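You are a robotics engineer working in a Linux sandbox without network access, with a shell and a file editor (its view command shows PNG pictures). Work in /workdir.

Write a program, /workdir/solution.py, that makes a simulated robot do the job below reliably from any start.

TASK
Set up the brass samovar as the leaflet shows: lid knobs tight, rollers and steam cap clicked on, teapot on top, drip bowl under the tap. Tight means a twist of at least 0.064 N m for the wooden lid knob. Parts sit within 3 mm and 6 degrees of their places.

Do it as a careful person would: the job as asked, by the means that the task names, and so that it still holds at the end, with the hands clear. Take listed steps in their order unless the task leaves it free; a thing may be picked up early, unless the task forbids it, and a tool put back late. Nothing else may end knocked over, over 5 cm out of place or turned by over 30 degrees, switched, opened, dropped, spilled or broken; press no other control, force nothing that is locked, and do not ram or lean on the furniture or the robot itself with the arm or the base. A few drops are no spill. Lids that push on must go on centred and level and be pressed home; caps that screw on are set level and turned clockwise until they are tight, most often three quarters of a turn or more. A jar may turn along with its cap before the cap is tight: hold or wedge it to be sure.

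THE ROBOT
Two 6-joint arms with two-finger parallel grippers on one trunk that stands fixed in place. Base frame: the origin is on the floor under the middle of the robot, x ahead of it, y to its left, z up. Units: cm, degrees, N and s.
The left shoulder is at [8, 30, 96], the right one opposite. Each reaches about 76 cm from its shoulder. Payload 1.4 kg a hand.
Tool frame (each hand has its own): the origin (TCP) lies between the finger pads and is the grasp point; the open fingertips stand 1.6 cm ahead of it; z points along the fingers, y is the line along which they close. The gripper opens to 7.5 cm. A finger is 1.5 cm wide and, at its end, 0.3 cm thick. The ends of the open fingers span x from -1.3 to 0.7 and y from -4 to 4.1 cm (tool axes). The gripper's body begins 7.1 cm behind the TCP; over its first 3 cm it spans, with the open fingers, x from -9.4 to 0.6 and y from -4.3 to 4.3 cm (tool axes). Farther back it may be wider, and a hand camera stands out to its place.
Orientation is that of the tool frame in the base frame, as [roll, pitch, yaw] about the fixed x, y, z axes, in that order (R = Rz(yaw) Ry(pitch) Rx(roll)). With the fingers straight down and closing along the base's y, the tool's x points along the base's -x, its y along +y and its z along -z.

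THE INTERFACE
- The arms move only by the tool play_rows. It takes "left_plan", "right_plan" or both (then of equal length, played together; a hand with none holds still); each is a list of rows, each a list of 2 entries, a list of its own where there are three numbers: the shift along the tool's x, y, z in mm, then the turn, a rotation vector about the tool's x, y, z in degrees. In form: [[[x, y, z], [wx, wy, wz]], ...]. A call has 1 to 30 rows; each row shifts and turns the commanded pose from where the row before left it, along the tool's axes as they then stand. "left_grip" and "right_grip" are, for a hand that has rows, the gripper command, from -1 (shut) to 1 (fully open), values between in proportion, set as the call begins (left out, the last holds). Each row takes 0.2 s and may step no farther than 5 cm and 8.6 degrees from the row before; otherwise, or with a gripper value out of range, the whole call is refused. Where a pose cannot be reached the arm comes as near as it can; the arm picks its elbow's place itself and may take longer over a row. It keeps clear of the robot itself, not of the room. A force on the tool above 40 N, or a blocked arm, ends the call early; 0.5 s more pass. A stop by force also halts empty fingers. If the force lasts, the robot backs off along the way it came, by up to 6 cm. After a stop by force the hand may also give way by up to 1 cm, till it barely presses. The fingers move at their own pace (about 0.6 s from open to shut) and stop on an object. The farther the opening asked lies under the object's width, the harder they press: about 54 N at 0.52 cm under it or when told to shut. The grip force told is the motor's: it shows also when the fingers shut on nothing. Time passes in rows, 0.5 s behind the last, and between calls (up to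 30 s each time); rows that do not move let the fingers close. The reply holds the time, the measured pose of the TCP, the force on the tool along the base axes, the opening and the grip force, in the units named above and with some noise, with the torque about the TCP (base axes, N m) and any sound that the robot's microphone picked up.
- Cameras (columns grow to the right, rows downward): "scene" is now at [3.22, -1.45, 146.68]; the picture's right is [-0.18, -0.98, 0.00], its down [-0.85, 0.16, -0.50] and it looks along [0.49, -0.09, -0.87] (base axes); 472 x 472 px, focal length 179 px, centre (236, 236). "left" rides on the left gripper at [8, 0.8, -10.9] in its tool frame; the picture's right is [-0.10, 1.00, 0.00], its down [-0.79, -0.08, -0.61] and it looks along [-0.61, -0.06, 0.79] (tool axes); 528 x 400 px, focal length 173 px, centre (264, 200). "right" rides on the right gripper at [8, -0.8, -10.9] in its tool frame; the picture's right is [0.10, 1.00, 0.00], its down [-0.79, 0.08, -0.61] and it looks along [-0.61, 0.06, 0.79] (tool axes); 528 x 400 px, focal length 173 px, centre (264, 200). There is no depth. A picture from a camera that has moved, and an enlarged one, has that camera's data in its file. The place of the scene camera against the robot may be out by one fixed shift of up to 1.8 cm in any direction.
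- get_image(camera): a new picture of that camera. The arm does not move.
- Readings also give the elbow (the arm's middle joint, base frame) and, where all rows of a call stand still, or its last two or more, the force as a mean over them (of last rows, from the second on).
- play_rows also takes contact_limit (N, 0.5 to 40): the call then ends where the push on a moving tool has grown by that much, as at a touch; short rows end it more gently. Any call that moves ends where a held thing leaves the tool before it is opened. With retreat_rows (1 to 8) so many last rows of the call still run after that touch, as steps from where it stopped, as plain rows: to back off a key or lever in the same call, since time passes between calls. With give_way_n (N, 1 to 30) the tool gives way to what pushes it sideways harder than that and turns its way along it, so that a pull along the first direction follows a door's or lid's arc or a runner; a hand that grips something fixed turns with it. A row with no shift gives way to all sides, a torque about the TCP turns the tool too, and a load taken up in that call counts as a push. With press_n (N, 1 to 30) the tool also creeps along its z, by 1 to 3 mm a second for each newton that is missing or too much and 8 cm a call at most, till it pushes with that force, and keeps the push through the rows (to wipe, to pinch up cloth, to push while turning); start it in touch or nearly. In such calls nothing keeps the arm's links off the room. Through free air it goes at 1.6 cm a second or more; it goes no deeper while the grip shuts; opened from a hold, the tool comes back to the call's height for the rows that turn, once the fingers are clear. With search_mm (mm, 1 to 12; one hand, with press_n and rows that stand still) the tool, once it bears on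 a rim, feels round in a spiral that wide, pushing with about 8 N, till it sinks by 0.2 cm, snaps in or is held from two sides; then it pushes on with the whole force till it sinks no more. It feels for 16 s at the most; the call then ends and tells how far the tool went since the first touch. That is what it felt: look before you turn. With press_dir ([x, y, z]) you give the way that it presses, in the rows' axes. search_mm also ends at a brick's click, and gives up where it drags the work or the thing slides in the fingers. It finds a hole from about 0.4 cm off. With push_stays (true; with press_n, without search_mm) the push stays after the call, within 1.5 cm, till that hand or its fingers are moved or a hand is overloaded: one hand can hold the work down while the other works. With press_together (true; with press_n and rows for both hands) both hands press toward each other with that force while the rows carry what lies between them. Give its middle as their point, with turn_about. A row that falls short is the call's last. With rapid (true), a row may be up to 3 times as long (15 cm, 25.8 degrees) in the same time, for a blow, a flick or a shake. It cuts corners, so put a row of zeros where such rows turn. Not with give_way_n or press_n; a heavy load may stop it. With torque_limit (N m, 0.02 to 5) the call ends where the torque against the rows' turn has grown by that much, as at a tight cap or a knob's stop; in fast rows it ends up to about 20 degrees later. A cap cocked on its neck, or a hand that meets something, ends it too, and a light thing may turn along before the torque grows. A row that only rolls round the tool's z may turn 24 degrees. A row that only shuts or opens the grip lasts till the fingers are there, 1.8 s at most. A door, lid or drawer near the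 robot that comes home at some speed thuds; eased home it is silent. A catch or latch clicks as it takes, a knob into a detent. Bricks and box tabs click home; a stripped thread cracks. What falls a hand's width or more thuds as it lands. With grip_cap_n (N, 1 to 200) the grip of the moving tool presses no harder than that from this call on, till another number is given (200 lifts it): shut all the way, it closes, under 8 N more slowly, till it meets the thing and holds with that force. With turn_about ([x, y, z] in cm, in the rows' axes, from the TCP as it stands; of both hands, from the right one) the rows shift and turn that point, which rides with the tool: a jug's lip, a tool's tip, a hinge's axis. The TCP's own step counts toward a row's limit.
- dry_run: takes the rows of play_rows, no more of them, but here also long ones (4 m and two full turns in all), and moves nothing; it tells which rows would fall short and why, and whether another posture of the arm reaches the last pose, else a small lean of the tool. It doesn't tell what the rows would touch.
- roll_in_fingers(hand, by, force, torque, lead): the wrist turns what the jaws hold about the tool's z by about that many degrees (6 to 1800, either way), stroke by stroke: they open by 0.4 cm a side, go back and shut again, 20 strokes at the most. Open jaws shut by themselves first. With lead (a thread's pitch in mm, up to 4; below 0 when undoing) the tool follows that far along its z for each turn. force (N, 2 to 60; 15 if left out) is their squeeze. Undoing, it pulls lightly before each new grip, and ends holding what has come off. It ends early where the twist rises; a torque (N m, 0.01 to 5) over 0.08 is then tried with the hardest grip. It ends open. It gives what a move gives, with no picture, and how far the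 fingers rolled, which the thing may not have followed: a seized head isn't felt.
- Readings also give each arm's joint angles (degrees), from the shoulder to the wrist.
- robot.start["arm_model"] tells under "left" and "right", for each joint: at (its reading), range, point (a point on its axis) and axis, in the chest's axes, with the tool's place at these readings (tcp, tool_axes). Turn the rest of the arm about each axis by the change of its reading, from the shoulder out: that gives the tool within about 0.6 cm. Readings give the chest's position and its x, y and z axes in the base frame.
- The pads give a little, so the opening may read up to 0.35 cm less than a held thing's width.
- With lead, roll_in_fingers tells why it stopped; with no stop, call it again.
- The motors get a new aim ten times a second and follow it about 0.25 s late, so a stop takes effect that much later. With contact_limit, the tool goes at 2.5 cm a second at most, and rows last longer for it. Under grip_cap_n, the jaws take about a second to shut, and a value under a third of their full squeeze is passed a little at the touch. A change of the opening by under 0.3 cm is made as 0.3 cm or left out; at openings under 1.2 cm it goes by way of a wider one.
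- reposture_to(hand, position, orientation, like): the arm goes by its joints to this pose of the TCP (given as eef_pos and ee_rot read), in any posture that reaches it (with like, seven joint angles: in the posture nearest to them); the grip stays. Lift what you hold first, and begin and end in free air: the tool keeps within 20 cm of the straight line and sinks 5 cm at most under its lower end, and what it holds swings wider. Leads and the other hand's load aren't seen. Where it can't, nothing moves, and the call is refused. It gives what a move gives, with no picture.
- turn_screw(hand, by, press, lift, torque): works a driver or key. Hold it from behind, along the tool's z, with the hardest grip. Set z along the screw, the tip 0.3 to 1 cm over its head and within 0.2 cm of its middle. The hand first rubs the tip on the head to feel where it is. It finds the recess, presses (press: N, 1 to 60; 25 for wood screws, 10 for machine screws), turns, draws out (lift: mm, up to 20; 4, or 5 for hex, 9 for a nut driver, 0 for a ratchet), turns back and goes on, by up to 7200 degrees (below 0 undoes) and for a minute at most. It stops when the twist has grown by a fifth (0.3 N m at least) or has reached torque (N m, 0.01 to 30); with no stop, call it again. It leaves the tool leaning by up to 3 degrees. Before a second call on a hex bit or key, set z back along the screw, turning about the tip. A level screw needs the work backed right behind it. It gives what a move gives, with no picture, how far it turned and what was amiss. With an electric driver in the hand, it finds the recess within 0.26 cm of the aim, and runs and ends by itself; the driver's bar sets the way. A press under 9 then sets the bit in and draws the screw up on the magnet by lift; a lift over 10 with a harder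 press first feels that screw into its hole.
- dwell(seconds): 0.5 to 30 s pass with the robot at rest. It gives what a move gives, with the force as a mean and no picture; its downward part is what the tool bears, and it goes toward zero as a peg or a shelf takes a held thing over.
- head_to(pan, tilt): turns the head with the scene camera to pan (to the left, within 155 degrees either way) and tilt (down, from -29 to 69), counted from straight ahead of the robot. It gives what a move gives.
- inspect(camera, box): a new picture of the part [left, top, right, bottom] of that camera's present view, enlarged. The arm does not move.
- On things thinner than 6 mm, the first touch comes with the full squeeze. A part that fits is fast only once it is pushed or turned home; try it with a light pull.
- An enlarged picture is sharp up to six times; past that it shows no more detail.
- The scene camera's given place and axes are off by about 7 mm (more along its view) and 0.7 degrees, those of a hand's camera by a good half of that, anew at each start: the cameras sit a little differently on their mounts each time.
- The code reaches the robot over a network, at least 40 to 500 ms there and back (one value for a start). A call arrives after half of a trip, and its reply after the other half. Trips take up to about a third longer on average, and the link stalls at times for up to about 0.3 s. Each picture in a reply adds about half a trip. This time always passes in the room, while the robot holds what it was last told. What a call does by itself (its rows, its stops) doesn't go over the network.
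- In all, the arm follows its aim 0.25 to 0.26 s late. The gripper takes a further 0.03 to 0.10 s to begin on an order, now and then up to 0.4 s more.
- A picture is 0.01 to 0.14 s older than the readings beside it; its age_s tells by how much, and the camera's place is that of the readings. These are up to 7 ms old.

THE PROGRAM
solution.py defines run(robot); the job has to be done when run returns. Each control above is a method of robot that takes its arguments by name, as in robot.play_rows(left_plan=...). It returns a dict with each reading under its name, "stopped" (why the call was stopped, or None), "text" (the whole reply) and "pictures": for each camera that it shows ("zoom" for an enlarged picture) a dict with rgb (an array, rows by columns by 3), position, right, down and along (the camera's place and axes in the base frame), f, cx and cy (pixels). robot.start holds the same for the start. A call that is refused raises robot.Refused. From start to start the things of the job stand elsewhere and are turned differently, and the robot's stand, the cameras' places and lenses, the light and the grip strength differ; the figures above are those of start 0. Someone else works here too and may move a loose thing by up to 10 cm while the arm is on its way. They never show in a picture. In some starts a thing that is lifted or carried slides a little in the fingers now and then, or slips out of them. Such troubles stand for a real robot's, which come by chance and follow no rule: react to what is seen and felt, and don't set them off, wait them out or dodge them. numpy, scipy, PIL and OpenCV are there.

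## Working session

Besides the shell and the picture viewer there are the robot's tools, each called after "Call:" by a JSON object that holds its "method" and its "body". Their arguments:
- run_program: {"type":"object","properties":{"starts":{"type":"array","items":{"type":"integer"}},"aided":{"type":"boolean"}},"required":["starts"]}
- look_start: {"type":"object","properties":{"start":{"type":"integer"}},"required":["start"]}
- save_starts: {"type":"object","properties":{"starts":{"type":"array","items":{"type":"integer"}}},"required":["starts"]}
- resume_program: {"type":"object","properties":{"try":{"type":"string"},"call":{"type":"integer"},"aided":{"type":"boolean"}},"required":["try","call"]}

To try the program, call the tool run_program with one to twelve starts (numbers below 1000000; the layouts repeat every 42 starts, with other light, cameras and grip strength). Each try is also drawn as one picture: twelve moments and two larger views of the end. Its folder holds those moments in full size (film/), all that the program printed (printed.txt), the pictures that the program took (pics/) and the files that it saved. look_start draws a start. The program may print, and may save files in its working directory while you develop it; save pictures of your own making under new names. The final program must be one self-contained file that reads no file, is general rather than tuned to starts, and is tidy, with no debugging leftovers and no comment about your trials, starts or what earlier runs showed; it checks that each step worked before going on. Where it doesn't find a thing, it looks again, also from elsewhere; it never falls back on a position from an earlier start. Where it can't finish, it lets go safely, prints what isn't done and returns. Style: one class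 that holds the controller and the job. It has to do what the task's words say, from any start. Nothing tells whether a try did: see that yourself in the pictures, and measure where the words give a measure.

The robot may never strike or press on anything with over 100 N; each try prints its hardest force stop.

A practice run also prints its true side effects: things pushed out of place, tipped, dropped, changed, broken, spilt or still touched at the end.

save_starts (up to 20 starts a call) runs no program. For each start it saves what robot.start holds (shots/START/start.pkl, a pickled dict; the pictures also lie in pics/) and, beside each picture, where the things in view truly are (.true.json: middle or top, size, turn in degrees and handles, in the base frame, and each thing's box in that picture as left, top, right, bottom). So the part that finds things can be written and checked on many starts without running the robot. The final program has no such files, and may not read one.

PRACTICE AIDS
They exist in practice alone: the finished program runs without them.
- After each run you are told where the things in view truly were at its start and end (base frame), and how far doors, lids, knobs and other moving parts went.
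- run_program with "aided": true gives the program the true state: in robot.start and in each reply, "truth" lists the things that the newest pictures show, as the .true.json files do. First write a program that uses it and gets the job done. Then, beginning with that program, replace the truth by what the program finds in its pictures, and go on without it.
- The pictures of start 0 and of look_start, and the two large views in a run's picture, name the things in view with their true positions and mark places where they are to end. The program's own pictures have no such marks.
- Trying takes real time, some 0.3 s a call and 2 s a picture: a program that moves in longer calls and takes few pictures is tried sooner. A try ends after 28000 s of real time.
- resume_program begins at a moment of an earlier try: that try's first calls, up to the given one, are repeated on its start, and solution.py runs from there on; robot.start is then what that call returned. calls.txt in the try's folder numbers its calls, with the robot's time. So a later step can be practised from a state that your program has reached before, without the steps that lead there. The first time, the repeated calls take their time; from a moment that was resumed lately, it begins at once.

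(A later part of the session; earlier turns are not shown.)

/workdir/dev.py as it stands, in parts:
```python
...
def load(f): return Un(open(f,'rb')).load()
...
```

```bash
cd /workdir && cat dev.py && cat lg.py && ls runs | tail -12 && grep -n "def " src/a_geom.py src/b_shape.py
```

```text
"""dev harness: logs calls, pictures and checkpoints; loaded by solution.py while developing"""
import sys;sys.path.insert(0,'/workdir')
from dv import *
import dv,traceback,io
class Spy:
    def __init__(s,robot,n=0): s.r=robot;s.n=n;s.start=robot.start;s.Refused=robot.Refused;s.truth=None
    def __getattr__(s,k):
        f=getattr(s.r,k)
        def g(**kw):
            s.n+=1;r=f(**kw);s.last=r
            if 'truth' in r: s.truth=r['truth']
            return r
        return g
class Pk(pickle.Pickler):
    def persistent_id(s,o):
        for k in ('SAMOVAR','CUTTING_BOARD','GREEN_BOARD','TABLE','LEAFLET','PALM','FOREARM','WRIST'):
            if o is getattr(dv,k):return k
        if isinstance(o,Kind):return f'KINDS[{KINDS.index(o)}]'
        if isinstance(o,Seat):return f'SEATS[{SEATS.index(o)}]'
        if isinstance(o,Grip):return [f'KINDS[{i}].grips[{k.grips.index(o)}]' for i,k in enumerate(KINDS) if o in k.grips][0]
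        if isinstance(o,Shape):return ([f'KINDS[{i}].shape' for i,k in enumerate(KINDS) if k.shape is o]+[f'FINGERS[{i}]' for i in(0,1) if FINGERS[i] is o])[0]
class Un(pickle.Unpickler):
    def persistent_load(s,k): return eval(k,vars(dv))
def dump(o,f): Pk(open(f,'wb')).dump(o)
def load(f): return Un(open(f,'rb')).load()
class DevJob(SamovarJob):
    loud=False
    def __init__(s,robot):
        super().__init__(Spy(robot));s.log=[];s.notes=[]
    def play(s,arm,commands,opening=None,**o):
        r0=arm.readings.copy()
        try: super().play(arm,commands,opening,**o)
        finally:
            r=s.reply;h=arm.name
            s.log.append(dict(n=s.robot.n,h=h,r0=r0,r=arm.readings.copy(),c=arm.command.copy(),push=norm(arm.push),bias=arm.bias.copy(),held=arm.held and arm.held.kind.name,F=r[h+'_contact_force'],M=r[h+'_torque'],t=r['time_s'],w=arm.width,raw=np.delete(r[h+'_joint angles'],2),chest=r['chest position']))
    def state(s): return {k:v for k,v in s.__dict__.items() if k not in('robot','log','scene','reply','lastobs','only','limit','ntr')}
    def checkpoint(s,tag):
        s.take(s.robot.dwell(seconds=0.5));dump((s.state(),s.robot.start),f'ck_{s.robot.n:04d}.pk');print(f'CK {s.robot.n} {tag} t={s.reply["time_s"]:.0f} cpu={time.process_time():.0f}')
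    def restore(s,d,n):
        st,start=load(f'/workdir/runs/{d}/ck_{n:04d}.pk');s.__dict__.update(st);[setattr(a,'push',0*Z) for a in s.arms];s.take(s.robot.start);s.robot.start=start;s.robot.n=n
    def show(s,pics,tag):
        if not pics: return
        ims=[overlay(p,min(1.2,640/p.size[0]),f'{s.robot.n} {tag}',p.camera is not s.head) for p in pics]
        sheet(ims,3,f'v{s.robot.n:04d}_{tag}.jpg')
    def done(s): pickle.dump(s.log,open('log.pk','wb'))
    def sight(s,arm,part):
        T=part.middle
        p=super().sight(arm,part);s.show([p],'sight');print(f'  {s.robot.n} sight {p.score(part):.2f} moved',part.middle-T,s.tr(part)[-22:]) if s.loud or norm(part.middle-T)>.25 else 0;return p
    def check_hold(s,arm):
        T=arm.held.T.copy();v=super().check_hold(arm);s.show([v],'hold');r=rotvec(arm.held.T@inv(T));(s.loud or v.support(arm.held)[0]<.35 or norm(r)>5) and print(f'  {s.robot.n} hold {v.support(arm.held)[0]:.2f} w{arm.width}',apply(arm.held.T,arm.grasp.middle)-Z*arm.grasp.depth,r.round(1));return v
    def watch(s,arm,seat):
        o=s.seat_offset(arm.held,seat);P=super().watch(arm,seat);s.show(P,'watch')
        s.loud and dump((s.state(),[pack(q) for q in P]),f'w_{s.robot.n:04d}.pk')
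        (s.loud or norm(s.seat_offset(arm.held,seat)-o)>.25 or min(p.support(arm.held)[0] for p in P)<.25) and print(f'  {s.robot.n} watch',[round(p.support(arm.held)[0],2) for p in P],s.seat_offset(arm.held,seat),'d',round(norm(s.seat_offset(arm.held,seat)-o),2),'tilt',s.misfit(arm.held,seat)[2].round(1),s.tr(arm.held)[-22:]);return P
    def tr(s,part):
        T=s.robot.truth
        if not T:return ''
        T=T['things'] if isinstance(T,dict) else T
        S=[t for t in T if 'charcoal' in t['name']];c=[t for t in T if NAMES.get(t['name']) is part.kind]
        if S:s.S=upright(S[0]['centre'],S[0]['yaw']+90)@pose((3.4,0,-10.3))
        if not c or not hasattr(s,'S'):return ''
        m=apply(inv(s.samovar.T),part.middle);t=min(c,key=lambda t:norm(apply(inv(s.S),t['centre'])-m))
        return f"true {apply(inv(s.S),t['centre'])} y{t['yaw']:.0f} t{t['tilt']} err {(m-apply(inv(s.S),t['centre'])).round(1)}"
    def feel(s,arm,seat,tag=''):
        r=s.reply;print(f'  {s.robot.n} {tag}',s.seat_offset(arm.held,seat),'tilt',s.misfit(arm.held,seat)[2].round(1))
    def take(s,r):
        if r.get('heard'):print(f'  {s.robot.n} HEARD',r['heard'],[round(norm(a.push),1) for a in s.arms])
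        super().take(r)
    def pick(s,arm,part,hold,tool):
        g=part.kind.grips[hold];print(f'  {s.robot.n} pick',part.kind.name,arm.name,'tilt',round(angle_between(tool[:3,2],-Z)),'grip',g.width,g.depth,'at',part.middle.round(),'t',round(angle_between(part.T[:3,2],Z)));return super().pick(arm,part,hold,tool)
    def put_down(s,arm,stop=None):
        p=arm.held;super().put_down(arm,stop);print(f'  {s.robot.n} put down','planned' if stop is not None else 'easy',p.middle.round(1),'t',round(angle_between(p.T[:3,2],Z)))
    def examine(s,part):
        try: P=super().examine(part);s.show(P,'examine');return P
        except Failed: print(f'  {s.robot.n} examine failed at',part.middle.round(1));raise
    def enter(s,arm,seat,rim,stray):
        ok=super().enter(arm,seat,rim,stray);(s.loud or not ok) and s.feel(arm,seat,f'enter {rim} {ok}');return ok
    def bed(s,arm,seat):
        ok=super().bed(arm,seat);s.feel(arm,seat,f'bed {ok}');return ok
    def turn_home(s,part):
        a=s.misturn(part);super().turn_home(part);print(f'  {s.robot.n} turned home {part.kind.name} from {a:.1f}')
    def sits(s,part,slack):
        ok=super().sits(part,slack);P=s.lastobs;seat=part.seat;s.show(P,'sits');print(f'  {s.robot.n} sits {part.kind.name} {ok}',[round(p.support(part)[0],2) for p in P],s.seat_offset(part,seat),f'tilt {s.misfit(part,seat)[2]:.1f} turn {s.misturn(part):.1f}',s.tr(part));return ok
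    def observe(s,P,*a,**k):
        s.lastobs=P;return super().observe(P,*a,**k)
    def track_samovar(s):
        T=s.samovar.T;super().track_samovar();d=twist(inv(T)@s.samovar.T)[[0,1,5]]
        if norm(d*[1,1,.1])>.12 or s.loud: s.tr(s.parts[0]);print(f'  {s.robot.n} samovar moved',d,'err',twist(inv(s.S)@s.samovar.T)[[0,1,5]] if hasattr(s,'S') else '')
    def holds_fast(s,arm):
        r=super().holds_fast(arm);print(f'  {s.robot.n} pull {r}');return r
    def present(s,arm,seat):
        super().present(arm,seat);print(f'  {s.robot.n} present',seat.name,arm.name,'tilt',round(angle_between(arm.hand.T[:3,2],-Z)),'in hand',apply(arm.held.T,arm.grasp.middle)-Z*arm.grasp.depth)
    def lid_turn(s,lid):
        r=super().lid_turn(lid);abs(r)>5 and print(f'  {s.robot.n} lid turn {r:.1f}',s.tr(lid));return r
    def twirl(s,arm,knob,tools,firm):
        step,drag=super().twirl(arm,knob,tools,firm);firm and print(f'  {s.robot.n} stroke {5*step} turned {knob.turned} drag {drag:.2f}');return step,drag
    def tighten(s,knob):
        s.sc=knob;s.drags=[]
        try: super().tighten(knob)
        finally:
            s.sc=None;print(f'  {s.robot.n} tighten turned {knob.turned} fast {knob.fast}');open('screw.txt','a').write('\n'.join(s.drags)+'\n')
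    sc=None
    def drive(s,arm,*a,**k):
        r=super().drive(arm,*a,**k)
        if s.sc and s.sc.seat:
            d=apply(arm.hand.T,Z*TURNING.depth)-s.goal(s.sc.seat)[:3,3]
            s.drags.append(f"{s.robot.n} w{arm.width:.2f} {d} az{heading(arm.hand.T[:3,2]):4.0f} Mz {s.reply[arm.name+'_torque'][2]} T{s.sc.turned} "+s.tr(s.sc)[:32]+str(getattr(s,'S',np.eye(4))[:2,3]))
        return r
    def do_step(s,seat):
        super().do_step(seat);s.checkpoint(seat.name)
    def begin(s):
        super().begin();s.loosely()
    def loosely(s):
        print(f'  {s.robot.n} loose:',' '.join(f'{p.kind.name.split()[-1]}({p.middle[0]:.0f},{p.middle[1]:.0f},t{angle_between(p.T[:3,2],Z):.0f})' for p in s.parts if not p.parent))
    def recover(s,seat):
        s.show([s.picture(None,s.samovar.middle,35)],'trouble');n=len(s.parts);super().recover(seat);n<12 and s.loosely()
    only=None;limit=12;ntr=0
    def open_seats(s):
        s.ntr>s.limit and s.__dict__.setdefault('said',0)==0 and (print('LIMIT'),setattr(s,'said',1))
        return [] if s.ntr>s.limit else [x for x in super().open_seats() if s.only is None or SEATS.index(x) in s.only]
    def report(s,t):
        s.ntr+=1;print(f'Trouble {s.robot.n}: {t}.')
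        if not isinstance(t,Failed): print(''.join(traceback.format_exc().splitlines(True)[-12:]).replace('^','').replace('~',''));s.ntr+=4
    def true(s,name):
        T=s.robot.truth;T=T['things'] if isinstance(T,dict) else T
        return [(t['centre'],t['yaw'],t['tilt'],*[(k,t[k]) for k in t if k not in('name','centre','yaw','tilt','size','box','foot_top_z')]) for t in T if name in t['name'] and t['centre'][2]>85]
def start_no(): return int(os.getcwd().split('start')[-1])
def full(robot,how=None,**kw):
    """whole job, log to log.txt, short summary printed"""
    import contextlib
    J=DevJob(robot);J.__dict__.update(kw);t0=time.time()
    with open('log.txt','w',buffering=1) as f,contextlib.redirect_stdout(f):
        try: (how or (lambda J:J.run()))(J)
        except Exception: print('EXC',''.join(traceback.format_exc().splitlines(True)[-12:]).replace('^','').replace('~',''))
    J.done();L=open('log.txt').read().splitlines()
    print(f'calls {J.robot.n} t {J.reply["time_s"]:.0f} real {time.time()-t0:.0f} troubles',sum(l.startswith('Trouble') for l in L),'|','STOPPED AT DEV LIMIT' if J.ntr>J.limit else [l for l in L if l.strip()][-1][:150])
def pack(q): return (dict(rgb=q.rgb,f=q.f,cx=q.centre[0]+.5,cy=q.centre[1]+.5,cast=q.cast),q.camera,q.things,q.screens)
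def unpack(t): return Picture(*t)
def true_parts(J,T=None):
    """the true parts in the program's frame: kind, middle, yaw, tilt"""
    T=T or J.robot.truth;T=T['things'] if isinstance(T,dict) else T
    S=[t for t in T if 'charcoal' in t['name']][0];M=J.samovar.T@inv(upright(S['centre'],S['yaw']+90)@pose((3.4,0,-10.3)))
    return [(NAMES[t['name']],apply(M,t['centre']),t['yaw'],t['tilt']) for t in T if t['name'] in NAMES and isinstance(NAMES[t['name']],Kind)]
"""lg.py RUN from to : joint log"""
import sys,pickle,numpy as np
np.set_printoptions(precision=2,suppress=True,linewidth=200,floatmode='fixed',sign=' ')
L=pickle.load(open(f'/workdir/runs/{sys.argv[1]}/log.pk','rb'));pc={}
for l in L:
    h=l['h']
    if int(sys.argv[2])<=l['n']<=int(sys.argv[3]): print(l['n'],h[0],'dr',l['r']-l['r0'],'c-r',l['c']-l['r'],'dc',l['c']-pc.get(h,l['c']),'raw-r',l['raw']-l['r'],'p',round(l['push'],1))
    pc[h]=l['c']
039_start3
039_start4
039_start6
039_start7
040_start1
040_start11
040_start15
040_start16
040_start19
040_start3
040_start6
040_start7
src/a_geom.py:23:def unit(v):
src/a_geom.py:28:def turn(vector):
src/a_geom.py:33:def rotvec(R):
src/a_geom.py:37:def pose(position=(0, 0, 0), R=None):
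src/a_geom.py:45:def upright(position, yaw=0):
src/a_geom.py:49:def shifted(T, shift):
src/a_geom.py:53:def turned(T, vector, pivot):
src/a_geom.py:58:def apply(T, points):
src/a_geom.py:62:def heading(v):
src/a_geom.py:66:def wrap(angle, period=360):
src/a_geom.py:70:def angle_between(a, b):
src/a_geom.py:74:def swing(a, b):
src/a_geom.py:79:def across(axis):
src/a_geom.py:85:def twist(T):
src/a_geom.py:89:def untwist(v):
src/a_geom.py:98:def adjoint(T):
src/a_geom.py:106:def spins(angles):
src/a_geom.py:110:def box_distance(points, low, high):
src/a_geom.py:115:def first(items):
src/a_geom.py:119:def camera_pose(picture):
src/b_shape.py:7:    def __init__(self, spacing):
src/b_shape.py:13:    def _count(self, length):
src/b_shape.py:16:    def lathe(self, profile, at=(0, 0, 0), axis=Z, rims=True):
src/b_shape.py:44:    def tube(self, points, radii):
src/b_shape.py:51:    def block(self, points, edges=True):
src/b_shape.py:71:    def box(self, xs, ys, zs, edges=True):
src/b_shape.py:75:    def middle(self):
src/b_shape.py:79:    def reach(self):
src/b_shape.py:83:    def surface(self):
src/b_shape.py:87:    def edges(self, eye):
src/b_shape.py:105:    def hides(self, eye, points):
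```

```bash
cd /workdir && for s in 3 6 7 11 1 15 16 19; do echo == $s; grep -n "TROUBLE\|Trouble\|SUMMARY" runs/040_start$s/log.txt | cut -c1-170 | head -24; done
```

```text
== 3
5:Trouble 44: the handle roller is not where it seemed.
92:Trouble 844: the right arm was stopped: stopped in row 6 (right hand): the held thing left the tool; the commanded pose is now the measured one.
94:Trouble 855: the crown is not where it seemed.
96:Trouble 962: no crown is in sight.
98:Trouble 1069: no crown is in sight.
100:Trouble 1176: no crown is in sight.
102:Trouble 1283: no crown is in sight.
104:Trouble 1390: no crown is in sight.
106:Trouble 1496: no crown is in sight.
108:Trouble 1602: no crown is in sight.
110:Trouble 1708: no crown is in sight.
112:Trouble 1814: no crown is in sight.
114:Trouble 1920: no crown is in sight.
116:Trouble 2026: no crown is in sight.
118:Trouble 2132: no crown is in sight.
== 6
36:Trouble 431: the left arm was stopped: stopped in row 13 (left hand): the force on the tool passed its limit at 53 N (the readings are from after the stop); the comman
== 7
19:Trouble 158: the left arm was stopped: stopped in row 15 (left hand): the held thing left the tool; the commanded pose is now the measured one.
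30:Trouble 272: the fingers missed the tap key.
32:Trouble 285: the tap key is not where it seemed.
35:Trouble 316: the fingers missed the tap key.
37:Trouble 338: the fingers missed the tap key.
42:Trouble 375: the right arm did not get there.
43:Trouble 385: the right arm did not get there.
44:Trouble 392: the right arm did not get there.
67:Trouble 635: the left arm was stopped: stopped in row 14 (left hand): the held thing left the tool; the commanded pose is now the measured one.
== 11
10:Trouble 84: the handle roller is not where it seemed.
52:Trouble 506: the left arm was stopped: stopped in row 3 (left hand): the held thing left the tool; the commanded pose is now the measured one.
80:Trouble 708: the right arm did not get there.
82:Trouble 719: the lid knob lies badly in the fingers.
99:Trouble 863: the right knob has slid in the fingers.
126:Trouble 1055: the right knob does not sit right.
128:Trouble 1063: no hand finds a place to look from.
130:Trouble 1073: the lid knob is not where it seemed.
132:Trouble 1181: no lid knob is in sight.
134:Trouble 1287: no lid knob is in sight.
136:Trouble 1394: no lid knob is in sight.
138:Trouble 1500: no lid knob is in sight.
140:Trouble 1606: no lid knob is in sight.
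142:Trouble 1713: no lid knob is in sight.
144:Trouble 1819: no lid knob is in sight.
== 1
52:Trouble 449: the lid knob is not where it seemed.
76:Trouble 685: the fingers lost the right knob.
79:Trouble 704: the right knob does not sit right.
81:Trouble 716: the lid knob is not where it seemed.
83:Trouble 825: no lid knob is in sight.
85:Trouble 933: no lid knob is in sight.
87:Trouble 1041: no lid knob is in sight.
89:Trouble 1149: no lid knob is in sight.
91:Trouble 1257: no lid knob is in sight.
93:Trouble 1364: no lid knob is in sight.
95:Trouble 1471: no lid knob is in sight.
98:Trouble 1494: the lid knob is not where it seemed.
100:Trouble 1601: no lid knob is in sight.
102:Trouble 1623: no grip reaches the lid knob.
104:Trouble 1629: no hand finds a place to look from.
== 15
118:Trouble 1099: the right arm did not get there.
133:Trouble 1209: the drip bowl does not sit right.
== 16
== 19
```

```bash
cd /workdir && for s in 3 6 7 11 1 15 16 19; do echo == $s; grep -A7 "pick crown" runs/040_start$s/log.txt | cut -c1-150 | head -10; done; echo; sed -n 1,93p runs/040_start3/log.txt | grep "hold\|HEARD" | cut -c1-120
```

```text
== 3
  826 pick crown right tilt 30 grip 0.37 1.1 at [ 27. -24.  78.] t 0
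  835 hold 0.84 w0.12 [0.46 0.01 0.05] [ 3.7  0.7 -5.6]
  839 hold 0.77 w0.12 [0.44 0.03 0.15] [  4.2 -12.4  -1.9]
  842 hold 0.78 w0.12 [0.47 0.06 0.16] [ 5.9 -0.7 -1.4]
  843 HEARD thud [np.float64(0.0), np.float64(0.0)]
Trouble 844: the right arm was stopped: stopped in row 6 (right hand): the held thing left the tool; the commanded pose is now the measured one.
  855 examine failed at [40.3  0.1 94.2]
Trouble 855: the crown is not where it seemed.
== 6
  845 pick crown right tilt 35 grip 0.37 1.1 at [ 40. -34.  78.] t 0
  863 present crown right tilt 34 in hand [-0.13  0.    0.22]
  894 bed True [-0.04  0.    0.07] tilt 1.8
  901 sits crown True [0.65, 0.66, 0.77] [ 0.04  0.   -0.02] tilt 0.3 turn 0.0 true [ 0.    0.02 20.7 ] y-139 t0 err [ 0.   0.1 -0. ]
CK 902 crown t=1622 cpu=182
  906 sits ring lid True [0.55, 0.69, 0.56] [ 0.03  0.12 -0.06] tilt 0.1 turn -1.5 true [ 0.    0.02 17.8 ] y-94 t0 err [ 0.   0.1 -0. ]
CK 907 ring lid t=1625 cpu=184
  914 pick teapot right tilt 40 grip 5.1 1.1 at [ 37. -48.  79.] t 1
== 7
  1168 pick crown right tilt 25 grip 0.37 1.1 at [ 31. -41.  78.] t 0
  1178 hold 0.82 w0.2 [ 0.3   0.01 -0.04] [ 2.6  7.7 -2.5]
  1187 present crown right tilt 31 in hand [ 0.31  0.02 -0.04]
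  1230 bed True [0.05 0.09 0.01] tilt 1.7
  1237 sits crown True [0.74, 0.69, 0.78] [ 0.05  0.03 -0.05] tilt 0.4 turn 0.0 true [-0.1  -0.06 20.7 ] y61 t0 err [ 0.1  0.1 -0. ]
CK 1238 crown t=2131 cpu=273
  1242 sits ring lid True [0.67, 0.66, 0.54] [-0.1  -0.03  0.  ] tilt 0.1 turn -0.9 true [-0.1  -0.06 17.8 ] y-89 t0 err [0. 0. 0.]
CK 1243 ring lid t=2134 cpu=275
== 11
== 1
== 15
  929 pick crown right tilt 55 grip 0.37 1.1 at [ 51. -25.  78.] t 0
  949 present crown right tilt 55 in hand [0.03 0.01 0.25]
  953 watch [0.82, 0.68] [-0.03  0.31  4.08] d 0.3 tilt 0.2 0 err [ 0.1 -0.   0. ]
  970 watch [0.8, 0.66] [-0.29  0.32  1.62] d 0.29 tilt 0.6 1 err [ 0.1 -0.  -0.1]
  976 watch [0.81, 0.7] [ 0.22 -0.27  2.04] d 0.3 tilt 0.8 1 err [ 0.1  0.1 -0. ]
  987 bed True [-0.05 -0.04  0.19] tilt 1.0
  994 sits crown True [0.68, 0.68, 0.59] [-0.06 -0.02 -0.05] tilt 0.2 turn 0.0 true [-0.09 -0.03 20.7 ] y71 t0 err [ 0.1  0.  -0. ]
CK 995 crown t=1872 cpu=204
== 16
  781 pick crown right tilt 30 grip 0.37 1.1 at [ 30. -36.  78.] t 0
  791 hold 0.63 w0.2 [ 0.14 -0.    0.  ] [-1.   8.2  3.5]
  800 present crown right tilt 37 in hand [ 0.15  0.01 -0.03]
  828 bed True [-0.03  0.05 -0.04] tilt 0.2
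  835 sits crown True [0.8, 0.63, 0.66] [-0.01  0.11 -0.05] tilt 0.2 turn 0.0 true [-0.1   0.16 20.7 ] y-152 t0 err [ 0.1  0.  -0.1]
CK 836 crown t=1467 cpu=162
  839 sits ring lid True [0.73, 0.64] [ 0.02  0.11 -0.1 ] tilt 0.3 turn 0.1 true [-0.    0.06 17.8 ] y-91 t0 err [ 0.   0.  -0.1]
CK 840 ring lid t=1469 cpu=163
== 19
  1005 pick crown left tilt 50 grip 0.37 1.1 at [ 41. -25.  78.] t 0
  1024 watch [0.65, 0.77] [-0.7  -0.02  4.36] d 0.28 tilt 2.3 2 t2 err [0.1 0.1 0. ]
  1024 present crown left tilt 49 in hand [ 0.21  0.01 -0.04]
  1054 bed True [-0.05  0.03  0.06] tilt 2.2
  1061 sits crown True [0.68, 0.74, 0.73] [-0.1   0.04 -0.05] tilt 0.2 turn 0.0 true [-0.2  -0.01 20.7 ] y-151 t0 err [0. 0. 0.]
CK 1062 crown t=1925 cpu=203
  1066 sits ring lid True [0.69, 0.5, 0.62] [-0.08 -0.02  0.01] tilt 0.3 turn -0.7 true [-0.1  -0.02 17.8 ] y-88 t0 err [ 0. -0.  0.]
CK 1067 ring lid t=1929 cpu=204

  103 HEARD snap [np.float64(12.0), np.float64(0.0)]
  187 HEARD snap [np.float64(0.0), np.float64(16.0)]
  758 HEARD snap [np.float64(0.0), np.float64(18.0)]
  835 hold 0.84 w0.12 [0.46 0.01 0.05] [ 3.7  0.7 -5.6]
  839 hold 0.77 w0.12 [0.44 0.03 0.15] [  4.2 -12.4  -1.9]
  842 hold 0.78 w0.12 [0.47 0.06 0.16] [ 5.9 -0.7 -1.4]
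  843 HEARD thud [np.float64(0.0), np.float64(0.0)]
```

```bash
cd /workdir && sed -n 14,72p runs/040_start7/log.txt | cut -c1-165
```

```text
  137 sits handle roller True [0.73, 0.69, 0.81] [ 0.03  0.02 -0.01] tilt 0.6 turn 0.0 true [ 0.06 -9.36 15.  ] y95 t2 err [-0. -0. -0.]
CK 138 right roller t=230 cpu=41
  144 pick tap key left tilt 36 grip 3.66 1.25 at [42. 31. 75.] t 96
  156 hold 0.63 w3.51 [-0.02 -0.01  0.37] [-2.8  1.   4.5]
  157 HEARD thud [np.float64(0.0), np.float64(0.0)]
Trouble 158: the left arm was stopped: stopped in row 15 (left hand): the held thing left the tool; the commanded pose is now the measured one.
  178 loose: lid(35,8,t1) teapot(36,-59,t1) crown(31,-41,t0) bowl(40,-42,t1) lid(21,-18,t1) cap(40,-30,t2) knob(42,35,t1) knob(34,32,t0) cap(33,-32,t0) key(37,29,t86
  182 pick tap key left tilt 25 grip 0.94 1.1 at [37. 29. 75.] t 86
  202 put down planned [27.8 -5.  75. ] t 99
  210 pick tap key right tilt 11 grip 0.94 1.1 at [28. -5. 75.] t 101
  223 hold 0.63 w0.9 [-0.08 -0.01  0.09] [-7.9 -0.2  1.1]
  234 put down planned [ 49.9 -34.9  74.7] t 99
  238 pick tap key right tilt 19 grip 0.94 1.1 at [ 50. -35.  75.] t 101
  256 put down planned [ 49.7 -35.1  74.7] t 99
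  260 pick tap key right tilt 32 grip 3.66 1.25 at [ 50. -35.  75.] t 99
  266 sight 0.64 moved [ 0.18  0.18 -0.01]  t99 err [0.  0.  0.1]
Trouble 272: the fingers missed the tap key.
  285 examine failed at [ 49.4 -35.3  74.8]
Trouble 285: the tap key is not where it seemed.
  304 loose: lid(35,8,t1) teapot(36,-59,t1) crown(31,-41,t0) bowl(40,-42,t1) lid(21,-18,t1) cap(40,-30,t2) knob(42,35,t1) knob(34,32,t0) cap(33,-32,t0) key(48,-34,t9
  308 pick tap key right tilt 15 grip 0.94 1.1 at [ 48. -34.  75.] t 97
Trouble 316: the fingers missed the tap key.
  329 pick tap key right tilt 22 grip 0.94 1.1 at [ 48. -34.  75.] t 97
Trouble 338: the fingers missed the tap key.
  351 pick tap key right tilt 21 grip 3.66 1.25 at [ 48. -34.  75.] t 96
  368 hold 0.57 w3.55 [-0.02  0.    0.21] [-1.6 -4.9 -0.1]
  373 watch [0.62, 0.52] [0.64 0.47 4.7 ] d 0.46 tilt 1.6 1 err [-0.1  0.   0.1]
  373 present tap key right tilt 76 in hand [-0.02  0.    0.19]
Trouble 375: the right arm did not get there.
Trouble 385: the right arm did not get there.
Trouble 392: the right arm did not get there.
  408 put down easy [ 50.6 -35.2  74.7] t 99
  416 pick tap key right tilt 30 grip 3.66 1.25 at [ 51. -35.  75.] t 97
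  434 present tap key right tilt 68 in hand [-0.12 -0.    0.27]
  458 bed True [0.05 0.05 0.08] tilt 1.3
  465 sits tap key True [0.46, 0.58, 0.51] [-0.04  0.01  0.06] tilt 0.7 turn 54.0 true [-9.82 -0.05 10.6 ] y147 t0 err [-0.   0.   0.1]
  473 sits tap key True [0.59, 0.48] [-0.09 -0.1   0.1 ] tilt 1.2 turn 53.7 true [-9.82 -0.05 10.6 ] y147 t0 err [-0.  -0.   0.2]
  482 turned home tap key from 53.7
  485 sits tap key True [0.6, 0.0] [ 0.1  -0.04  0.01] tilt 1.0 turn 23.6 true [-9.72 -0.06 10.6 ] y118 t0 err [-0.   0.   0.1]
  490 sits tap key True [0.8, 0.51] [ 0.09 -0.16  0.11] tilt 2.5 turn 25.0 true [-9.72 -0.06 10.6 ] y118 t0 err [-0.1  0.   0.2]
  505 turned home tap key from 25.0
  508 sits tap key True [0.53, 0.5] [-0.04 -0.3   0.05] tilt 3.4 turn 0.4 true [-9.72 -0.06 10.6 ] y94 t0 err [-0.1 -0.1  0.1]
CK 509 tap key t=892 cpu=158
  513 pick ring lid right tilt 15 grip 5.4 1.1 at [35.  7. 76.] t 0
  535 present ring lid right tilt 14 in hand [-0.01 -0.01 -0.11]
  560 bed True [-0.04 -0.08  0.16] tilt 0.9
  567 sits ring lid True [0.49, 0.77, 0.88] [-0.01 -0.08 -0.  ] tilt 0.2 turn -0.4 true [ 0.01 -0.04 17.8 ] y-86 t0 err [-0. -0.  0.]
CK 568 ring lid t=990 cpu=174
  574 pick lid knob left tilt 30 grip 2.15 1.1 at [42. 35. 75.] t 0
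  592 present left knob left tilt 29 in hand [-0.13 -0.    0.03]
  611 bed True [-0.01 -0.01  0.28] tilt 0.8
  618 sits lid knob True [0.58, 0.71, 0.7] [-0.02  0.01  0.29] tilt 0.5 turn 0.0 true [ 0.02  4.47 19.1 ] y-63 t0 err [-0.   0.   0.1]
  635 tighten turned 75 fast False
Trouble 635: the left arm was stopped: stopped in row 14 (left hand): the held thing left the tool; the commanded pose is now the measured one.
  712 lid turn -5.7 true [-0.08  0.17 17.8 ] y-91 t0 err [ 0.1 -0.1  0. ]
  719 lid turn -5.9 true [-0.08  0.17 17.8 ] y-92 t0 err [ 0.1 -0.1  0. ]
  730 stroke 55 turned 1105 drag 1.03
  733 lid turn -22.7 true [-0.09  0.07 17.8 ] y-109 t0 err [-0. -0.  0.]
  737 sits lid knob True [0.57, 0.79] [-0.   -0.04  0.01] tilt 1.8 turn 0.0 true [ 1.62  4.36 18.9 ] y-87 t0 err [ 0.1 -0.1  0. ]
```

```bash
cd /workdir && sed -n 28,40p runs/040_start6/log.txt | cut -c1-200; python3 lg.py 040_start6 424 436 | cut -c1-175; echo; python3 lg.py 040_start7 366 393 | cut -c1-175; echo; sed -n 112,136p runs/040_start15/log.txt | cut -c1-170;  python3 lg.py 040_start15 1092 1101 | cut -c1-175
```

```text
  296 sits ring lid True [0.43, 0.49, 0.48] [ 0.01  0.1  -0.01] tilt 0.4 turn -0.9 true [ 0.   0.1 17.8] y-91 t0 err [ 0. -0.  0.]
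CK 297 ring lid t=515 cpu=78
  303 pick lid knob left tilt 37 grip 2.15 1.1 at [58. 36. 75.] t 1
  312 hold 0.71 w2.01 [-0.12 -0.01  0.21] [-0.   7.6  0. ]
  320 present left knob left tilt 44 in hand [-0.1  -0.01  0.16]
  348 bed True [ 0.02 -0.01  0.28] tilt 0.7
  355 sits lid knob True [0.59, 0.55, 0.63] [-0.02 -0.01  0.25] tilt 0.6 turn 0.0 true [ 0.   4.7 19.1] y126 t0 err [0.  0.  0.1]
  431 tighten turned 900 fast False
Trouble 431: the left arm was stopped: stopped in row 13 (left hand): the force on the tool passed its limit at 53 N (the readings are from after the stop); the commanded pose is now the measured one.
  440 samovar moved [ 0.37 -0.27 -0.24] err [ 1.64 -0.21 -1.06]
  442 lid turn 11.3 true [ 0.1 -0.1 17.8] y-79 t0 err [-0.   0.1  0. ]
  457 lid turn 11.1 true [-0.1  0.  17.8] y-79 t0 err [0.  0.1 0. ]
  467 stroke 75 turned 1125 drag 0.42
424 l dr [-0.04 -0.00 -0.23 -0.12  0.10 -0.02] c-r [ 0.06 -0.33  0.58 -0.03 -0.06  0.02] dc [-0.09 -0.15 -0.59  0.27  0.01 -0.29] raw-r [ 0.02  0.01  0.00  0.00  0.01  0.01] p
425 l dr [-15.69  -0.88   2.32  -2.69 -67.20 -66.20] c-r [-0.53  0.38  0.32  1.08 -0.10 -0.66] dc [-16.28  -0.17   2.06  -1.59 -67.24 -66.88] raw-r [ 0.01 -0.01 -0.02 -0.01  0
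426 l dr [ 0.27  0.16 -0.54  0.29  0.04  0.20] c-r [-0.26 -0.49  0.88 -0.44 -0.00 -0.20] dc [ 0.54 -0.72  0.03 -1.23  0.14  0.66] raw-r [ 0.03  0.03  0.02  0.00 -0.03  0.01] p
431 l dr [ 10.72  -6.59  10.60 -11.60  46.74  43.11] c-r [ 0.23 -0.04  0.06  0.02  0.03  0.10] dc [ 11.21  -6.13   9.78 -11.14  46.77  43.40] raw-r [ 0.01  0.02  0.02  0.01  0
434 l dr [ 0.02 -0.00  0.00  0.00  0.00  0.01] c-r [-0.02  0.00 -0.00 -0.00 -0.00 -0.01] dc [-0.22 -0.02 -0.04 -0.01 -0.03 -0.10] raw-r [-0.01 -0.03 -0.01 -0.01  0.03 -0.00] p
435 l dr [ 0.53 -3.43 -2.51  6.19  0.63  0.09] c-r [ 0.15 -1.13 -0.81  0.77  0.13  0.59] dc [ 0.70 -4.57 -3.32  6.97  0.76  0.68] raw-r [-0.04  0.00  0.01  0.00 -0.00  0.01] p

366 r dr [ 81.01 -62.66  91.49 -54.51  90.19  37.00] c-r [ 0.07  0.03  0.04 -0.17  0.00 -0.13] dc [ 81.14 -61.53  92.45 -55.63  90.26  36.93] raw-r [ 0.02 -0.02  0.01  0.01  0
370 l dr [ 95.29  45.33 -15.41 -29.21 -76.01 -55.39] c-r [ 0.27  0.68  0.11 -0.60 -0.69  0.16] dc [ 95.56  46.01 -15.29 -29.81 -76.71 -55.23] raw-r [ 0.00 -0.03 -0.00 -0.00 -0
375 r dr [ 0.01  0.20  0.09  0.60  0.01  0.70] c-r [ 0.12  0.06 -0.00  0.01  0.02  0.09] dc [ 0.07  0.21  0.07  0.69 -0.01  0.81] raw-r [ 0.01  0.00  0.00 -0.01  0.02 -0.01] p
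379 l dr [-95.36 -45.12  15.51  28.51  75.62  55.10] c-r [-0.45 -0.69  0.39 -0.34  0.53  0.43] dc [-96.10 -46.50  15.78  28.96  76.92  55.27] raw-r [-0.02  0.00  0.00 -0.00 -0
382 r dr [-0.29 -5.87 -4.41  9.79 -0.02 -1.60] c-r [-0.00 -0.31 -0.95  1.09  0.02  1.03] dc [-0.41 -6.19 -5.36 10.87 -0.06 -0.67] raw-r [-0.01  0.02  0.02  0.00 -0.01  0.00] p
385 r dr [ 0.86  6.64  1.61 -1.62  0.17  7.23] c-r [ 0.12 -0.08  0.03 -0.08  0.10 -0.03] dc [ 0.99  6.87  2.59 -2.79  0.26  6.17] raw-r [ 0.02 -0.02  0.01  0.03  0.02 -0.02] p
389 r dr [-0.20 -5.20 -4.85  9.99 -0.02 -1.00] c-r [-0.10 -0.57 -0.63  0.59  0.02  0.42] dc [-0.49 -5.71 -5.48 10.59 -0.09 -0.58] raw-r [ 0.00 -0.01  0.02  0.00  0.02  0.00] p
392 r dr [ -0.12   6.28   4.42 -10.32   0.03   0.43] c-r [ 0.09  0.00  0.09 -0.19  0.07 -0.01] dc [  0.07   6.86   5.15 -11.09   0.08  -0.00] raw-r [ 0.02  0.01  0.00  0.02 -0

  1046 sits teapot True [0.55, 0.49, 0.7] [-0.11  0.1  -0.01] tilt 0.4 turn -0.5 true [-0.2   0.07 26.5 ] y-93 t0 err [0.1 0.2 0. ]
CK 1047 teapot t=1964 cpu=217
  1054 pick teapot lid right tilt 55 grip 1.42 1.1 at [ 42. -12.  75.] t 0
  1075 watch [0.58, 0.59] [0.14 0.34 2.08] d 0.41 tilt 0.5 6 t1 err [0.  0.  0.1]
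  1075 present teapot lid right tilt 55 in hand [-0.21 -0.01  0.2 ]
  1095 bed True [ 0.09  0.09 -0.05] tilt 1.4
Trouble 1099: the right arm did not get there.
  1116 sits teapot lid True [0.6, 0.7] [0.09 0.04 0.02] tilt 2.6 turn 0.0 true [-0.1   0.17 30.5 ] y125 t0 err [0.1 0.1 0.2]
CK 1117 teapot lid t=2098 cpu=232
  1121 pick drip bowl right tilt 30 grip 5.8 1.1 at [ 64. -32.  77.] t 1
  1139 watch [0.85, 0.47] [-5.19  0.41  1.54] d 0.26 tilt 5.0 2 err [-0.1 -0.  -0.1]
  1140 present drip bowl right tilt 33 in hand [ 0.05  0.1  -0.26]
  1143 watch [0.54, 0.53] [ 0.16 -0.01  0.53] d 0.36 tilt 2.9 4 err [-0.  -0.1 -0.1]
  1158 watch [0.39, 0.61] [ 0.12 -0.26  0.2 ] d 0.4 tilt 10.8 2 err [-0.1 -0.3 -0. ]
  1158 bed False [ 0.12 -0.26  0.2 ] tilt 10.8
  1161 watch [0.59, 0.47] [-0.09  0.4   0.63] d 0.46 tilt 11.4 3 t8 err [-0.  0. -0.]
  1178 bed False [ 0.01 -0.18 -0.08] tilt 2.7
  1186 watch [0.8, 0.59] [0.4  0.02 0.98] d 0.27 tilt 1.2 4 err [ 0.  -0.1 -0. ]
  1194 bed True [ 0.03 -0.14 -0.04] tilt 3.4
  1201 sits drip bowl False [0.49, 0.72, 0.44] [-0.13 -0.23  0.06] tilt 1.2 turn 0.0 true [-12.91  -0.1    1.5 ] y-3 t0 err [-0.1 -0.1  0.1]
  1209 sits drip bowl False [0.56, 0.87] [-0.33 -0.17  0.01] tilt 0.3 turn 0.0 true [-12.91  -0.1    1.5 ] y-3 t0 err [-0.3 -0.1  0. ]
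Trouble 1209: the drip bowl does not sit right.
  1217 samovar moved [-0.25 -0.02  0.01] err [ 1.19  1.87 -0.26]
  1223 sits tap key True [0.44, 0.52] [0.12 0.01 0.02] tilt 1.1 turn 3.1 true [-9.81  0.06 10.6 ] y89 t0 err [ 0.2 -0.   0.1]
  1228 sits tap key True [0.52, 0.51] [0.06 0.05 0.01] tilt 1.0 turn 1.8 true [-9.81  0.06 10.6 ] y89 t0 err [ 0.1 -0.   0.1]
1092 r dr [ 0.01  0.07 -0.37  0.80 -0.02  0.19] c-r [-0.28  1.07 -1.21 -0.53 -0.22  0.63] dc [ 0.00 -0.03 -0.04  0.92 -0.36  0.73] raw-r [-0.03 -0.04 -0.00  0.03  0.03  0.02] 
1093 r dr [ 0.04  1.25  0.20 -0.46  0.05 -0.08] c-r [-0.30  2.26 -1.40 -0.10 -0.28 -0.03] dc [ 0.01  2.44  0.00 -0.03 -0.02 -0.74] raw-r [ 0.03  0.01  0.00 -0.00 -0.02 -0.00] 
1096 r dr [ 0.06 -0.07  0.01 -0.11  0.08  0.01] c-r [-0.32  1.20 -1.22 -0.45 -0.31 -0.11] dc [ 0.04 -1.12  0.20 -0.46  0.05 -0.08] raw-r [-0.03 -0.02 -0.01  0.01  0.01 -0.01] 
1097 r dr [ 0.05 -0.00  0.02 -0.07  0.02  0.01] c-r [-0.31  1.14 -1.22 -0.49 -0.26 -0.12] dc [ 0.06 -0.07  0.01 -0.11  0.08  0.01] raw-r [ 0.02 -0.02 -0.02 -0.02 -0.01 -0.02] 
1099 r dr [ -0.19   5.70 -19.42  13.16  -0.12  -0.02] c-r [ 0.01 -0.11  0.60 -0.30  0.00 -0.01] dc [  0.14   4.45 -17.60  13.36   0.14   0.08] raw-r [ 0.00 -0.02 -0.00  0.01  
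```

```bash
cd /workdir && grep -n "^375\|^385\|^392\|^374\|^376" runs/040_start7/calls.txt | cut -c1-400; grep "^1099\|^1100" runs/040_start15/calls.txt | cut -c1-400;  grep "^431\|^430\|^429\|^428\|^427" runs/040_start6/calls.txt | cut -c1-400; python3 - <<'E'
import pickle,numpy as np
np.set_printoptions(precision=1,suppress=True,linewidth=200)
for r,ns in (('040_start7',(366,375,382,385,392)),('040_start15',(1097,1099)),('040_start6',(410,416,419,422,423,424,425,426,431))):
    L=pickle.load(open(f'runs/{r}/log.pk','rb'))
    for l in L:
        if l['n'] in ns or l['n']-1 in ns and abs(l['c']-l['r']).max()<.3: print(r,l['n'],l['h'],l['r0'],l['r'],l['F'],l['M'],l['w'])
E
grep -A22 "^4[12][0-9] " runs/040_start6/screw.txt | head -30 | cut -c1-150
```

```text
374:374 646.0 s play_rows
375:375 646.8 s reposture_to
376:376 646.9 s inspect
385:385 663.8 s reposture_to
392:392 671.6 s reposture_to
1099 2063.6 s reposture_to
1100 2063.8 s inspect
427 779.9 s inspect
428 780.3 s inspect
429 780.5 s inspect
430 784.3 s play_rows
431 785.1 s reposture_to
040_start7 366 right [-18.9  69.3  44.6  83.1  72.6  44.6] [ 62.1   6.6 136.1  28.6 162.8  81.6] [1.0, -0.2, -0.8] [0.02, -0.01, -0.02] 3.55
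040_start7 375 right [ 62.1   6.6 136.1  28.5 162.8  81.5] [ 62.1   6.8 136.2  29.1 162.8  82.2] [-0.2, 0.1, -0.3] [0.01, 0.0, -0.01] 3.55
040_start7 382 right [ 62.1   6.9 136.2  29.1 162.7  82.2] [ 61.8   1.  131.8  38.9 162.7  80.6] [0.1, 0.9, -1.8] [0.04, -0.05, 0.03] 3.55
040_start7 385 right [ 61.8   1.  131.8  38.9 162.7  80.6] [ 62.7   7.6 133.4  37.3 162.9  87.8] [-0.4, -0.2, -0.2] [0.03, -0.06, 0.06] 3.55
040_start7 392 right [ 62.4   2.4 128.6  47.2 162.9  86.8] [ 62.3   8.7 133.   36.9 162.9  87.2] [0.4, 0.0, -1.1] [-0.01, -0.01, 0.02] 3.55
040_start15 1097 right [25.5 40.3 44.7 39.1 88.7  4. ] [25.6 40.3 44.7 39.  88.7  4. ] [0.0, -0.4, -0.2] [0.02, 0.01, 0.02] 2.89
040_start15 1099 right [25.6 40.3 44.7 39.  88.7  4. ] [25.4 46.  25.3 52.2 88.6  4. ] [0.3, 0.2, 0.2] [0.02, -0.02, -0.03] 2.89
040_start6 410 left [ 44.8  36.7  73.7  26.1 122.1  32.2] [ 29.2  36.   75.5  24.1  55.8 -34. ] [-4.3, 1.4, 0.0] [-0.04, -0.05, 0.02] 2.05
040_start6 416 left [ 45.   37.7  72.   27.8 122.4  32.2] [ 44.9  37.9  71.1  28.3 122.8  32.3] [0.9, 0.6, 0.5] [0.05, 0.01, -0.05] 2.05
040_start6 419 left [ 29.5  36.2  74.5  24.2  55.7 -33.7] [ 44.8  37.   73.5  26.2 121.8  32. ] [-2.4, 3.3, -2.1] [-0.04, -0.01, -0.01] 3.13
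040_start6 422 left [ 29.3  36.3  75.   24.1  55.3 -33.8] [ 29.6  36.3  74.7  24.1  55.5 -33.6] [-1.1, 0.3, -0.7] [0.01, 0.04, -0.05] 3.13
040_start6 423 left [ 29.6  36.3  74.7  24.1  55.5 -33.6] [ 45.   37.2  73.   26.9 122.4  32.1] [-2.3, 2.8, -0.8] [-0.01, -0.01, -0.02] 3.13
040_start6 424 left [ 45.   37.2  73.   26.9 122.4  32.1] [ 45.   37.2  72.8  26.8 122.5  32.1] [-1.4, 1.2, 0.0] [-0.07, -0.05, -0.02] 2.05
040_start6 425 left [ 45.   37.2  72.8  26.8 122.5  32.1] [ 29.3  36.3  75.1  24.1  55.3 -34.1] [-4.7, 1.3, -0.6] [0.01, -0.08, 0.06] 2.01
040_start6 426 left [ 29.3  36.3  75.1  24.1  55.3 -34.1] [ 29.6  36.5  74.6  24.4  55.3 -33.9] [-3.5, 1.5, -1.0] [-0.04, -0.02, -0.05] 3.13
040_start6 431 left [ 29.6  36.5  74.6  24.4  55.3 -33.9] [ 40.3  29.9  85.2  12.8 102.1   9.2] [-2.2, 0.8, -0.1] [0.01, 0.0, 0.02] 3.13
410 w2.05 [ 0.   -0.17  1.62] az -75 Mz 0.02 T600 true [-0.2  4.6 19. ] y-146 t0 e[51.4 -8. ]
411 w3.13 [-0.05 -0.3   1.78] az -75 Mz -0.02 T675 true [-0.2  4.6 19. ] y-146 t0 e[51.4 -8. ]
415 w3.13 [ 0.12 -0.09  1.6 ] az   1 Mz -0.09 T675 true [ 0.   4.5 19. ] y-146 t0 e[51.4 -8. ]
416 w2.05 [ 0.34 -0.09  1.93] az   1 Mz -0.05 T675 true [ 0.   4.5 19. ] y-146 t0 e[51.4 -8. ]
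417 w2.05 [ 0.   -0.3   1.77] az -75 Mz 0.09 T675 true [-0.2  4.5 19. ] y142 t0 er[51.4 -8. ]
418 w3.13 [ 0.07 -0.58  2.08] az -75 Mz -0.03 T750 true [-0.2  4.5 19. ] y142 t0 er[51.4 -8. ]
419 w3.13 [ 0.17 -0.1   1.6 ] az   0 Mz -0.01 T750 true [-0.2  4.5 19. ] y142 t0 er[51.4 -8. ]
420 w2.05 [ 0.29 -0.1   1.76] az   0 Mz -0.03 T750 true [-0.2  4.5 19. ] y143 t0 er[51.4 -8. ]
421 w2.05 [-0.04 -0.4   1.66] az -75 Mz 0.03 T750 true [-0.3  4.6 19. ] y70 t0 err[51.4 -8. ]
422 w3.13 [-0.05 -0.62  1.85] az -75 Mz -0.05 T825 true [-0.3  4.6 19. ] y69 t0 err[51.4 -8. ]
423 w3.13 [ 0.05 -0.11  1.63] az   1 Mz -0.02 T825 true [-0.2  4.6 19. ] y69 t0 err[51.4 -8. ]
424 w2.05 [ 0.18 -0.15  1.82] az   1 Mz -0.02 T825 true [-0.2  4.5 19. ] y69 t0 err[51.4 -8. ]
425 w2.01 [-0.03 -0.36  1.63] az -75 Mz 0.06 T825 true [-0.3  4.5 19. ] y-2 t0 err[51.4 -8. ]
426 w3.13 [-0.1  -0.62  1.77] az -76 Mz -0.05 T900 true [-0.3  4.5 19. ] y-2 t0 err[51.4 -8. ]
444 w3.13 [-0.01 -0.07  4.22] az -45 Mz 0.01 T900 true [-0.7  4.5 19. ] y8 t0 err [51.7 -8.2]
446 w3.13 [-0.1   0.04  1.65] az -45 Mz -0.05 T900 true [-0.7  4.5 19. ] y8 t0 err [51.7 -8.2]
447 w3.13 [-0.04  0.05  1.62] az  -5 Mz -0.11 T900 true [-0.7  4.5 19. ] y8 t0 err [51.7 -8.2]
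448 w2.08 [0.06 0.18 1.69] az  -4 Mz 0.03 T900 true [-0.7  4.5 19. ] y8 t0 err [51.7 -8.2]
449 w2.11 [-0.07  0.03  1.52] az -80 Mz 0.02 T900 true [-1.   4.5 18.9] y-62 t0 er[51.8 -8.2]
450 w3.10 [-0.15  0.05  1.55] az -80 Mz 0.03 T975 true [-1.   4.5 18.9] y-62 t0 er[51.8 -8.2]
451 w3.10 [-0.09  0.09  1.65] az  -5 Mz -0.04 T975 true [-1.   4.5 18.9] y-62 t0 er[51.8 -8.2]
452 w2.08 [-0.01  0.11  1.74] az  -5 Mz -0.04 T975 true [-1.   4.5 18.9] y-62 t0 er[51.8 -8.2]
453 w2.11 [-0.02  0.05  1.63] az -80 Mz 0.03 T975 true [-1.   4.5 18.9] y-137 t0 e[51.8 -8.2]
454 w3.19 [-0.04  0.05  1.53] az -80 Mz -0.02 T1050 true [-1.   4.5 18.9] y-137 t0 e[51.8 -8.2]
458 w3.19 [0.07 0.25 1.54] az  -5 Mz -0.02 T1050 true [-1.   4.5 18.9] y-137 t0 e[51.8 -8.2]
459 w3.19 [-0.    0.16  1.73] az  -5 Mz -0.01 T1050 true [-1.   4.5 18.9] y-137 t0 e[51.8 -8.2]
460 w2.05 [0.03 0.11 1.75] az  -5 Mz -0.05 T1050 true [-0.9  4.6 18.9] y-139 t0 e[51.8 -8.2]
461 w2.05 [0.1  0.11 1.79] az -20 Mz 0.07 T1050 true [-0.9  4.5 18.9] y-155 t0 e[51.8 -8.2]
462 w2.05 [0.08 0.08 1.74] az -34 Mz 0.08 T1050 true [-0.9  4.5 18.9] y-170 t0 e[51.8 -8.2]
463 w2.05 [-0.01  0.1   1.62] az -50 Mz 0.06 T1050 true [-1.   4.5 18.9] y175 t0 er[51.8 -8.2]
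```

```bash
cd /workdir && sed -n 50,80p runs/040_start1/log.txt | cut -c1-150; awk '$1>=640 && $1<=686' runs/040_start1/screw.txt | cut -c1-100
```

```text
CK 443 ring lid t=962 cpu=100
  449 examine failed at [52.6 33.9 75.2]
Trouble 449: the lid knob is not where it seemed.
  468 loose: teapot(48,-53,t1) crown(43,-38,t0) bowl(56,-42,t2) lid(35,-14,t0) cap(55,-29,t1) cap(50,-28,t1) knob(59,33,t180)
  472 pick lid knob left tilt 46 grip 2.15 1.1 at [59. 33. 75.] t 179
  492 put down planned [39.   8.3 76.1] t 86
  496 pick lid knob left tilt 5 grip 2.15 1.1 at [39.  8. 76.] t 95
  515 present right knob left tilt 89 in hand [-0.14  0.01  0.16]
  539 watch [0.57, 0.55] [-0.26 -0.09  0.65] d 0.3 tilt 2.6 3 err [ 0.1 -0.  -0.1]
  552 bed True [ 0.09 -0.    0.19] tilt 0.4
  559 sits lid knob True [0.68, 0.44, 0.0] [ 0.02 -0.06  0.25] tilt 2.5 turn 0.0 true [ 0.   -4.71 19.1 ] y-12 t0 err [ 0.1 -0.   0. ]
  598 samovar moved [ 0.27 -0.01 -2.55] err [-0.79  0.94 -0.44]
  600 lid turn -8.9 true [-0.1  -0.07 17.8 ] y-96 t0 err [0. 0. 0.]
  615 lid turn -16.1 true [-0.1  -0.02 17.8 ] y-104 t0 err [ 0. -0.  0.]
  630 lid turn -22.3 true [ 0.   -0.02 17.8 ] y-110 t0 err [-0.1 -0.   0. ]
  634 sits lid knob True [0.62, 0.43] [-0.12  0.05  0.16] tilt 0.2 turn 0.0 true [-1.75 -4.26 19.  ] y-165 t0 err [-0.2  0.   0.1]
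  634 tighten turned 900 fast False
CK 635 right knob t=1395 cpu=132
  638 sits ring lid True [0.65, 0.58] [-0.04 -0.04 -0.07] tilt 0.1 turn -22.3 true [ 0.   -0.02 17.8 ] y-110 t0 err [-0. -0. -0.]
  647 turned home ring lid from -22.3
  648 samovar moved [ 0.2   0.04 -1.48] err [-0.74  0.96 -0.29]
  650 sits ring lid True [0.52, 0.57] [-0.07 -0.   -0.05] tilt 0.6 turn -3.4 true [-0.1  -0.06 17.8 ] y-94 t0 err [ 0.  0. -0.]
  659 turned home ring lid from -3.4
  662 sits ring lid True [0.57, 0.6] [-0.02  0.09 -0.04] tilt 0.3 turn -1.2 true [-0.1   0.14 17.8 ] y-91 t0 err [ 0.1 -0.1 -0. ]
CK 663 ring lid t=1450 cpu=137
  685 tighten turned 1050 fast False
Trouble 685: the fingers lost the right knob.
  699 sits lid knob False [0.12, 0.12] [-0.05 -0.12 -0.16] tilt 0.4 turn 0.0 true [-2.77 -3.81 18.9 ] y31 t0 err [ 2.3 -0.9 -0.2]
  704 sits lid knob False [0.11, 0.03] [-0.13 -0.42 -0.2 ] tilt 1.6 turn 0.0 true [-2.77 -3.81 18.9 ] y31 t0 err [ 2.2 -1.2 -0.2]
Trouble 704: the right knob does not sit right.
  716 examine failed at [ 54.  -17.1  91.8]
667 w3.16 [-0.07  0.04  4.45] az  20 Mz 0.01 T900 true [-0.18 -4.46 19.  ] y-145 t[ 55.5  -12.94]
669 w3.16 [ 0.01 -0.    1.95] az  20 Mz 0.0 T900 true [-0.18 -4.46 19.  ] y-145 t[ 55.5  -12.94]
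670 w3.16 [ 0.01 -0.02  1.71] az  60 Mz -0.01 T900 true [-0.18 -4.46 19.  ] y-145 t[ 55.5  -12.94]
671 w2.07 [-0.05  0.12  1.72] az  61 Mz 0.02 T900 true [-0.18 -4.46 19.  ] y-145 t[ 55.5  -12.94]
672 w2.07 [-0.09 -0.05  1.62] az -15 Mz 0.06 T900 true [-0.28 -4.56 18.9 ] y141 t0[ 55.5  -12.94]
673 w3.20 [-0.12 -0.05  1.68] az -15 Mz 0.01 T975 true [-0.28 -4.56 18.9 ] y141 t0[ 55.5  -12.94]
674 w3.20 [-0.1   0.1   1.71] az  60 Mz -0.06 T975 true [-0.28 -4.56 18.9 ] y140 t0[ 55.5  -12.94]
675 w2.07 [-0.1   0.21  1.75] az  61 Mz 0.04 T975 true [-0.28 -4.56 18.9 ] y140 t0[ 55.5  -12.94]
676 w2.07 [-0.18 -0.03  1.67] az -15 Mz 0.05 T975 true [-0.48 -4.55 18.9 ] y64 t0 [ 55.5  -12.94]
677 w3.16 [-0.21 -0.04  1.71] az -15 Mz 0.03 T1050 true [-0.48 -4.55 18.9 ] y64 t0 [ 55.5  -12.94]
681 w3.16 [0.39 0.7  2.37] az  60 Mz -0.03 T1050 true [-2.67 -3.91 18.9 ] y33 t0 [ 55.5  -12.84]
682 w3.16 [0.46 0.66 2.3 ] az  60 Mz -0.06 T1050 true [-2.67 -3.91 18.9 ] y33 t0 [ 55.5  -12.84]
683 w3.16 [0.37 0.66 2.41] az  60 Mz -0.03 T1050 true [-2.67 -3.81 18.9 ] y32 t0 [ 55.5  -12.84]
684 w3.16 [0.34 0.63 2.38] az  60 Mz -0.07 T1050 true [-2.77 -3.81 18.9 ] y32 t0 [ 55.5  -12.84]
685 w0.00 [-0.17  0.54  2.33] az  61 Mz 0.03 T1050 true [-2.77 -3.81 18.9 ] y31 t0 [ 55.5  -12.84]
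```

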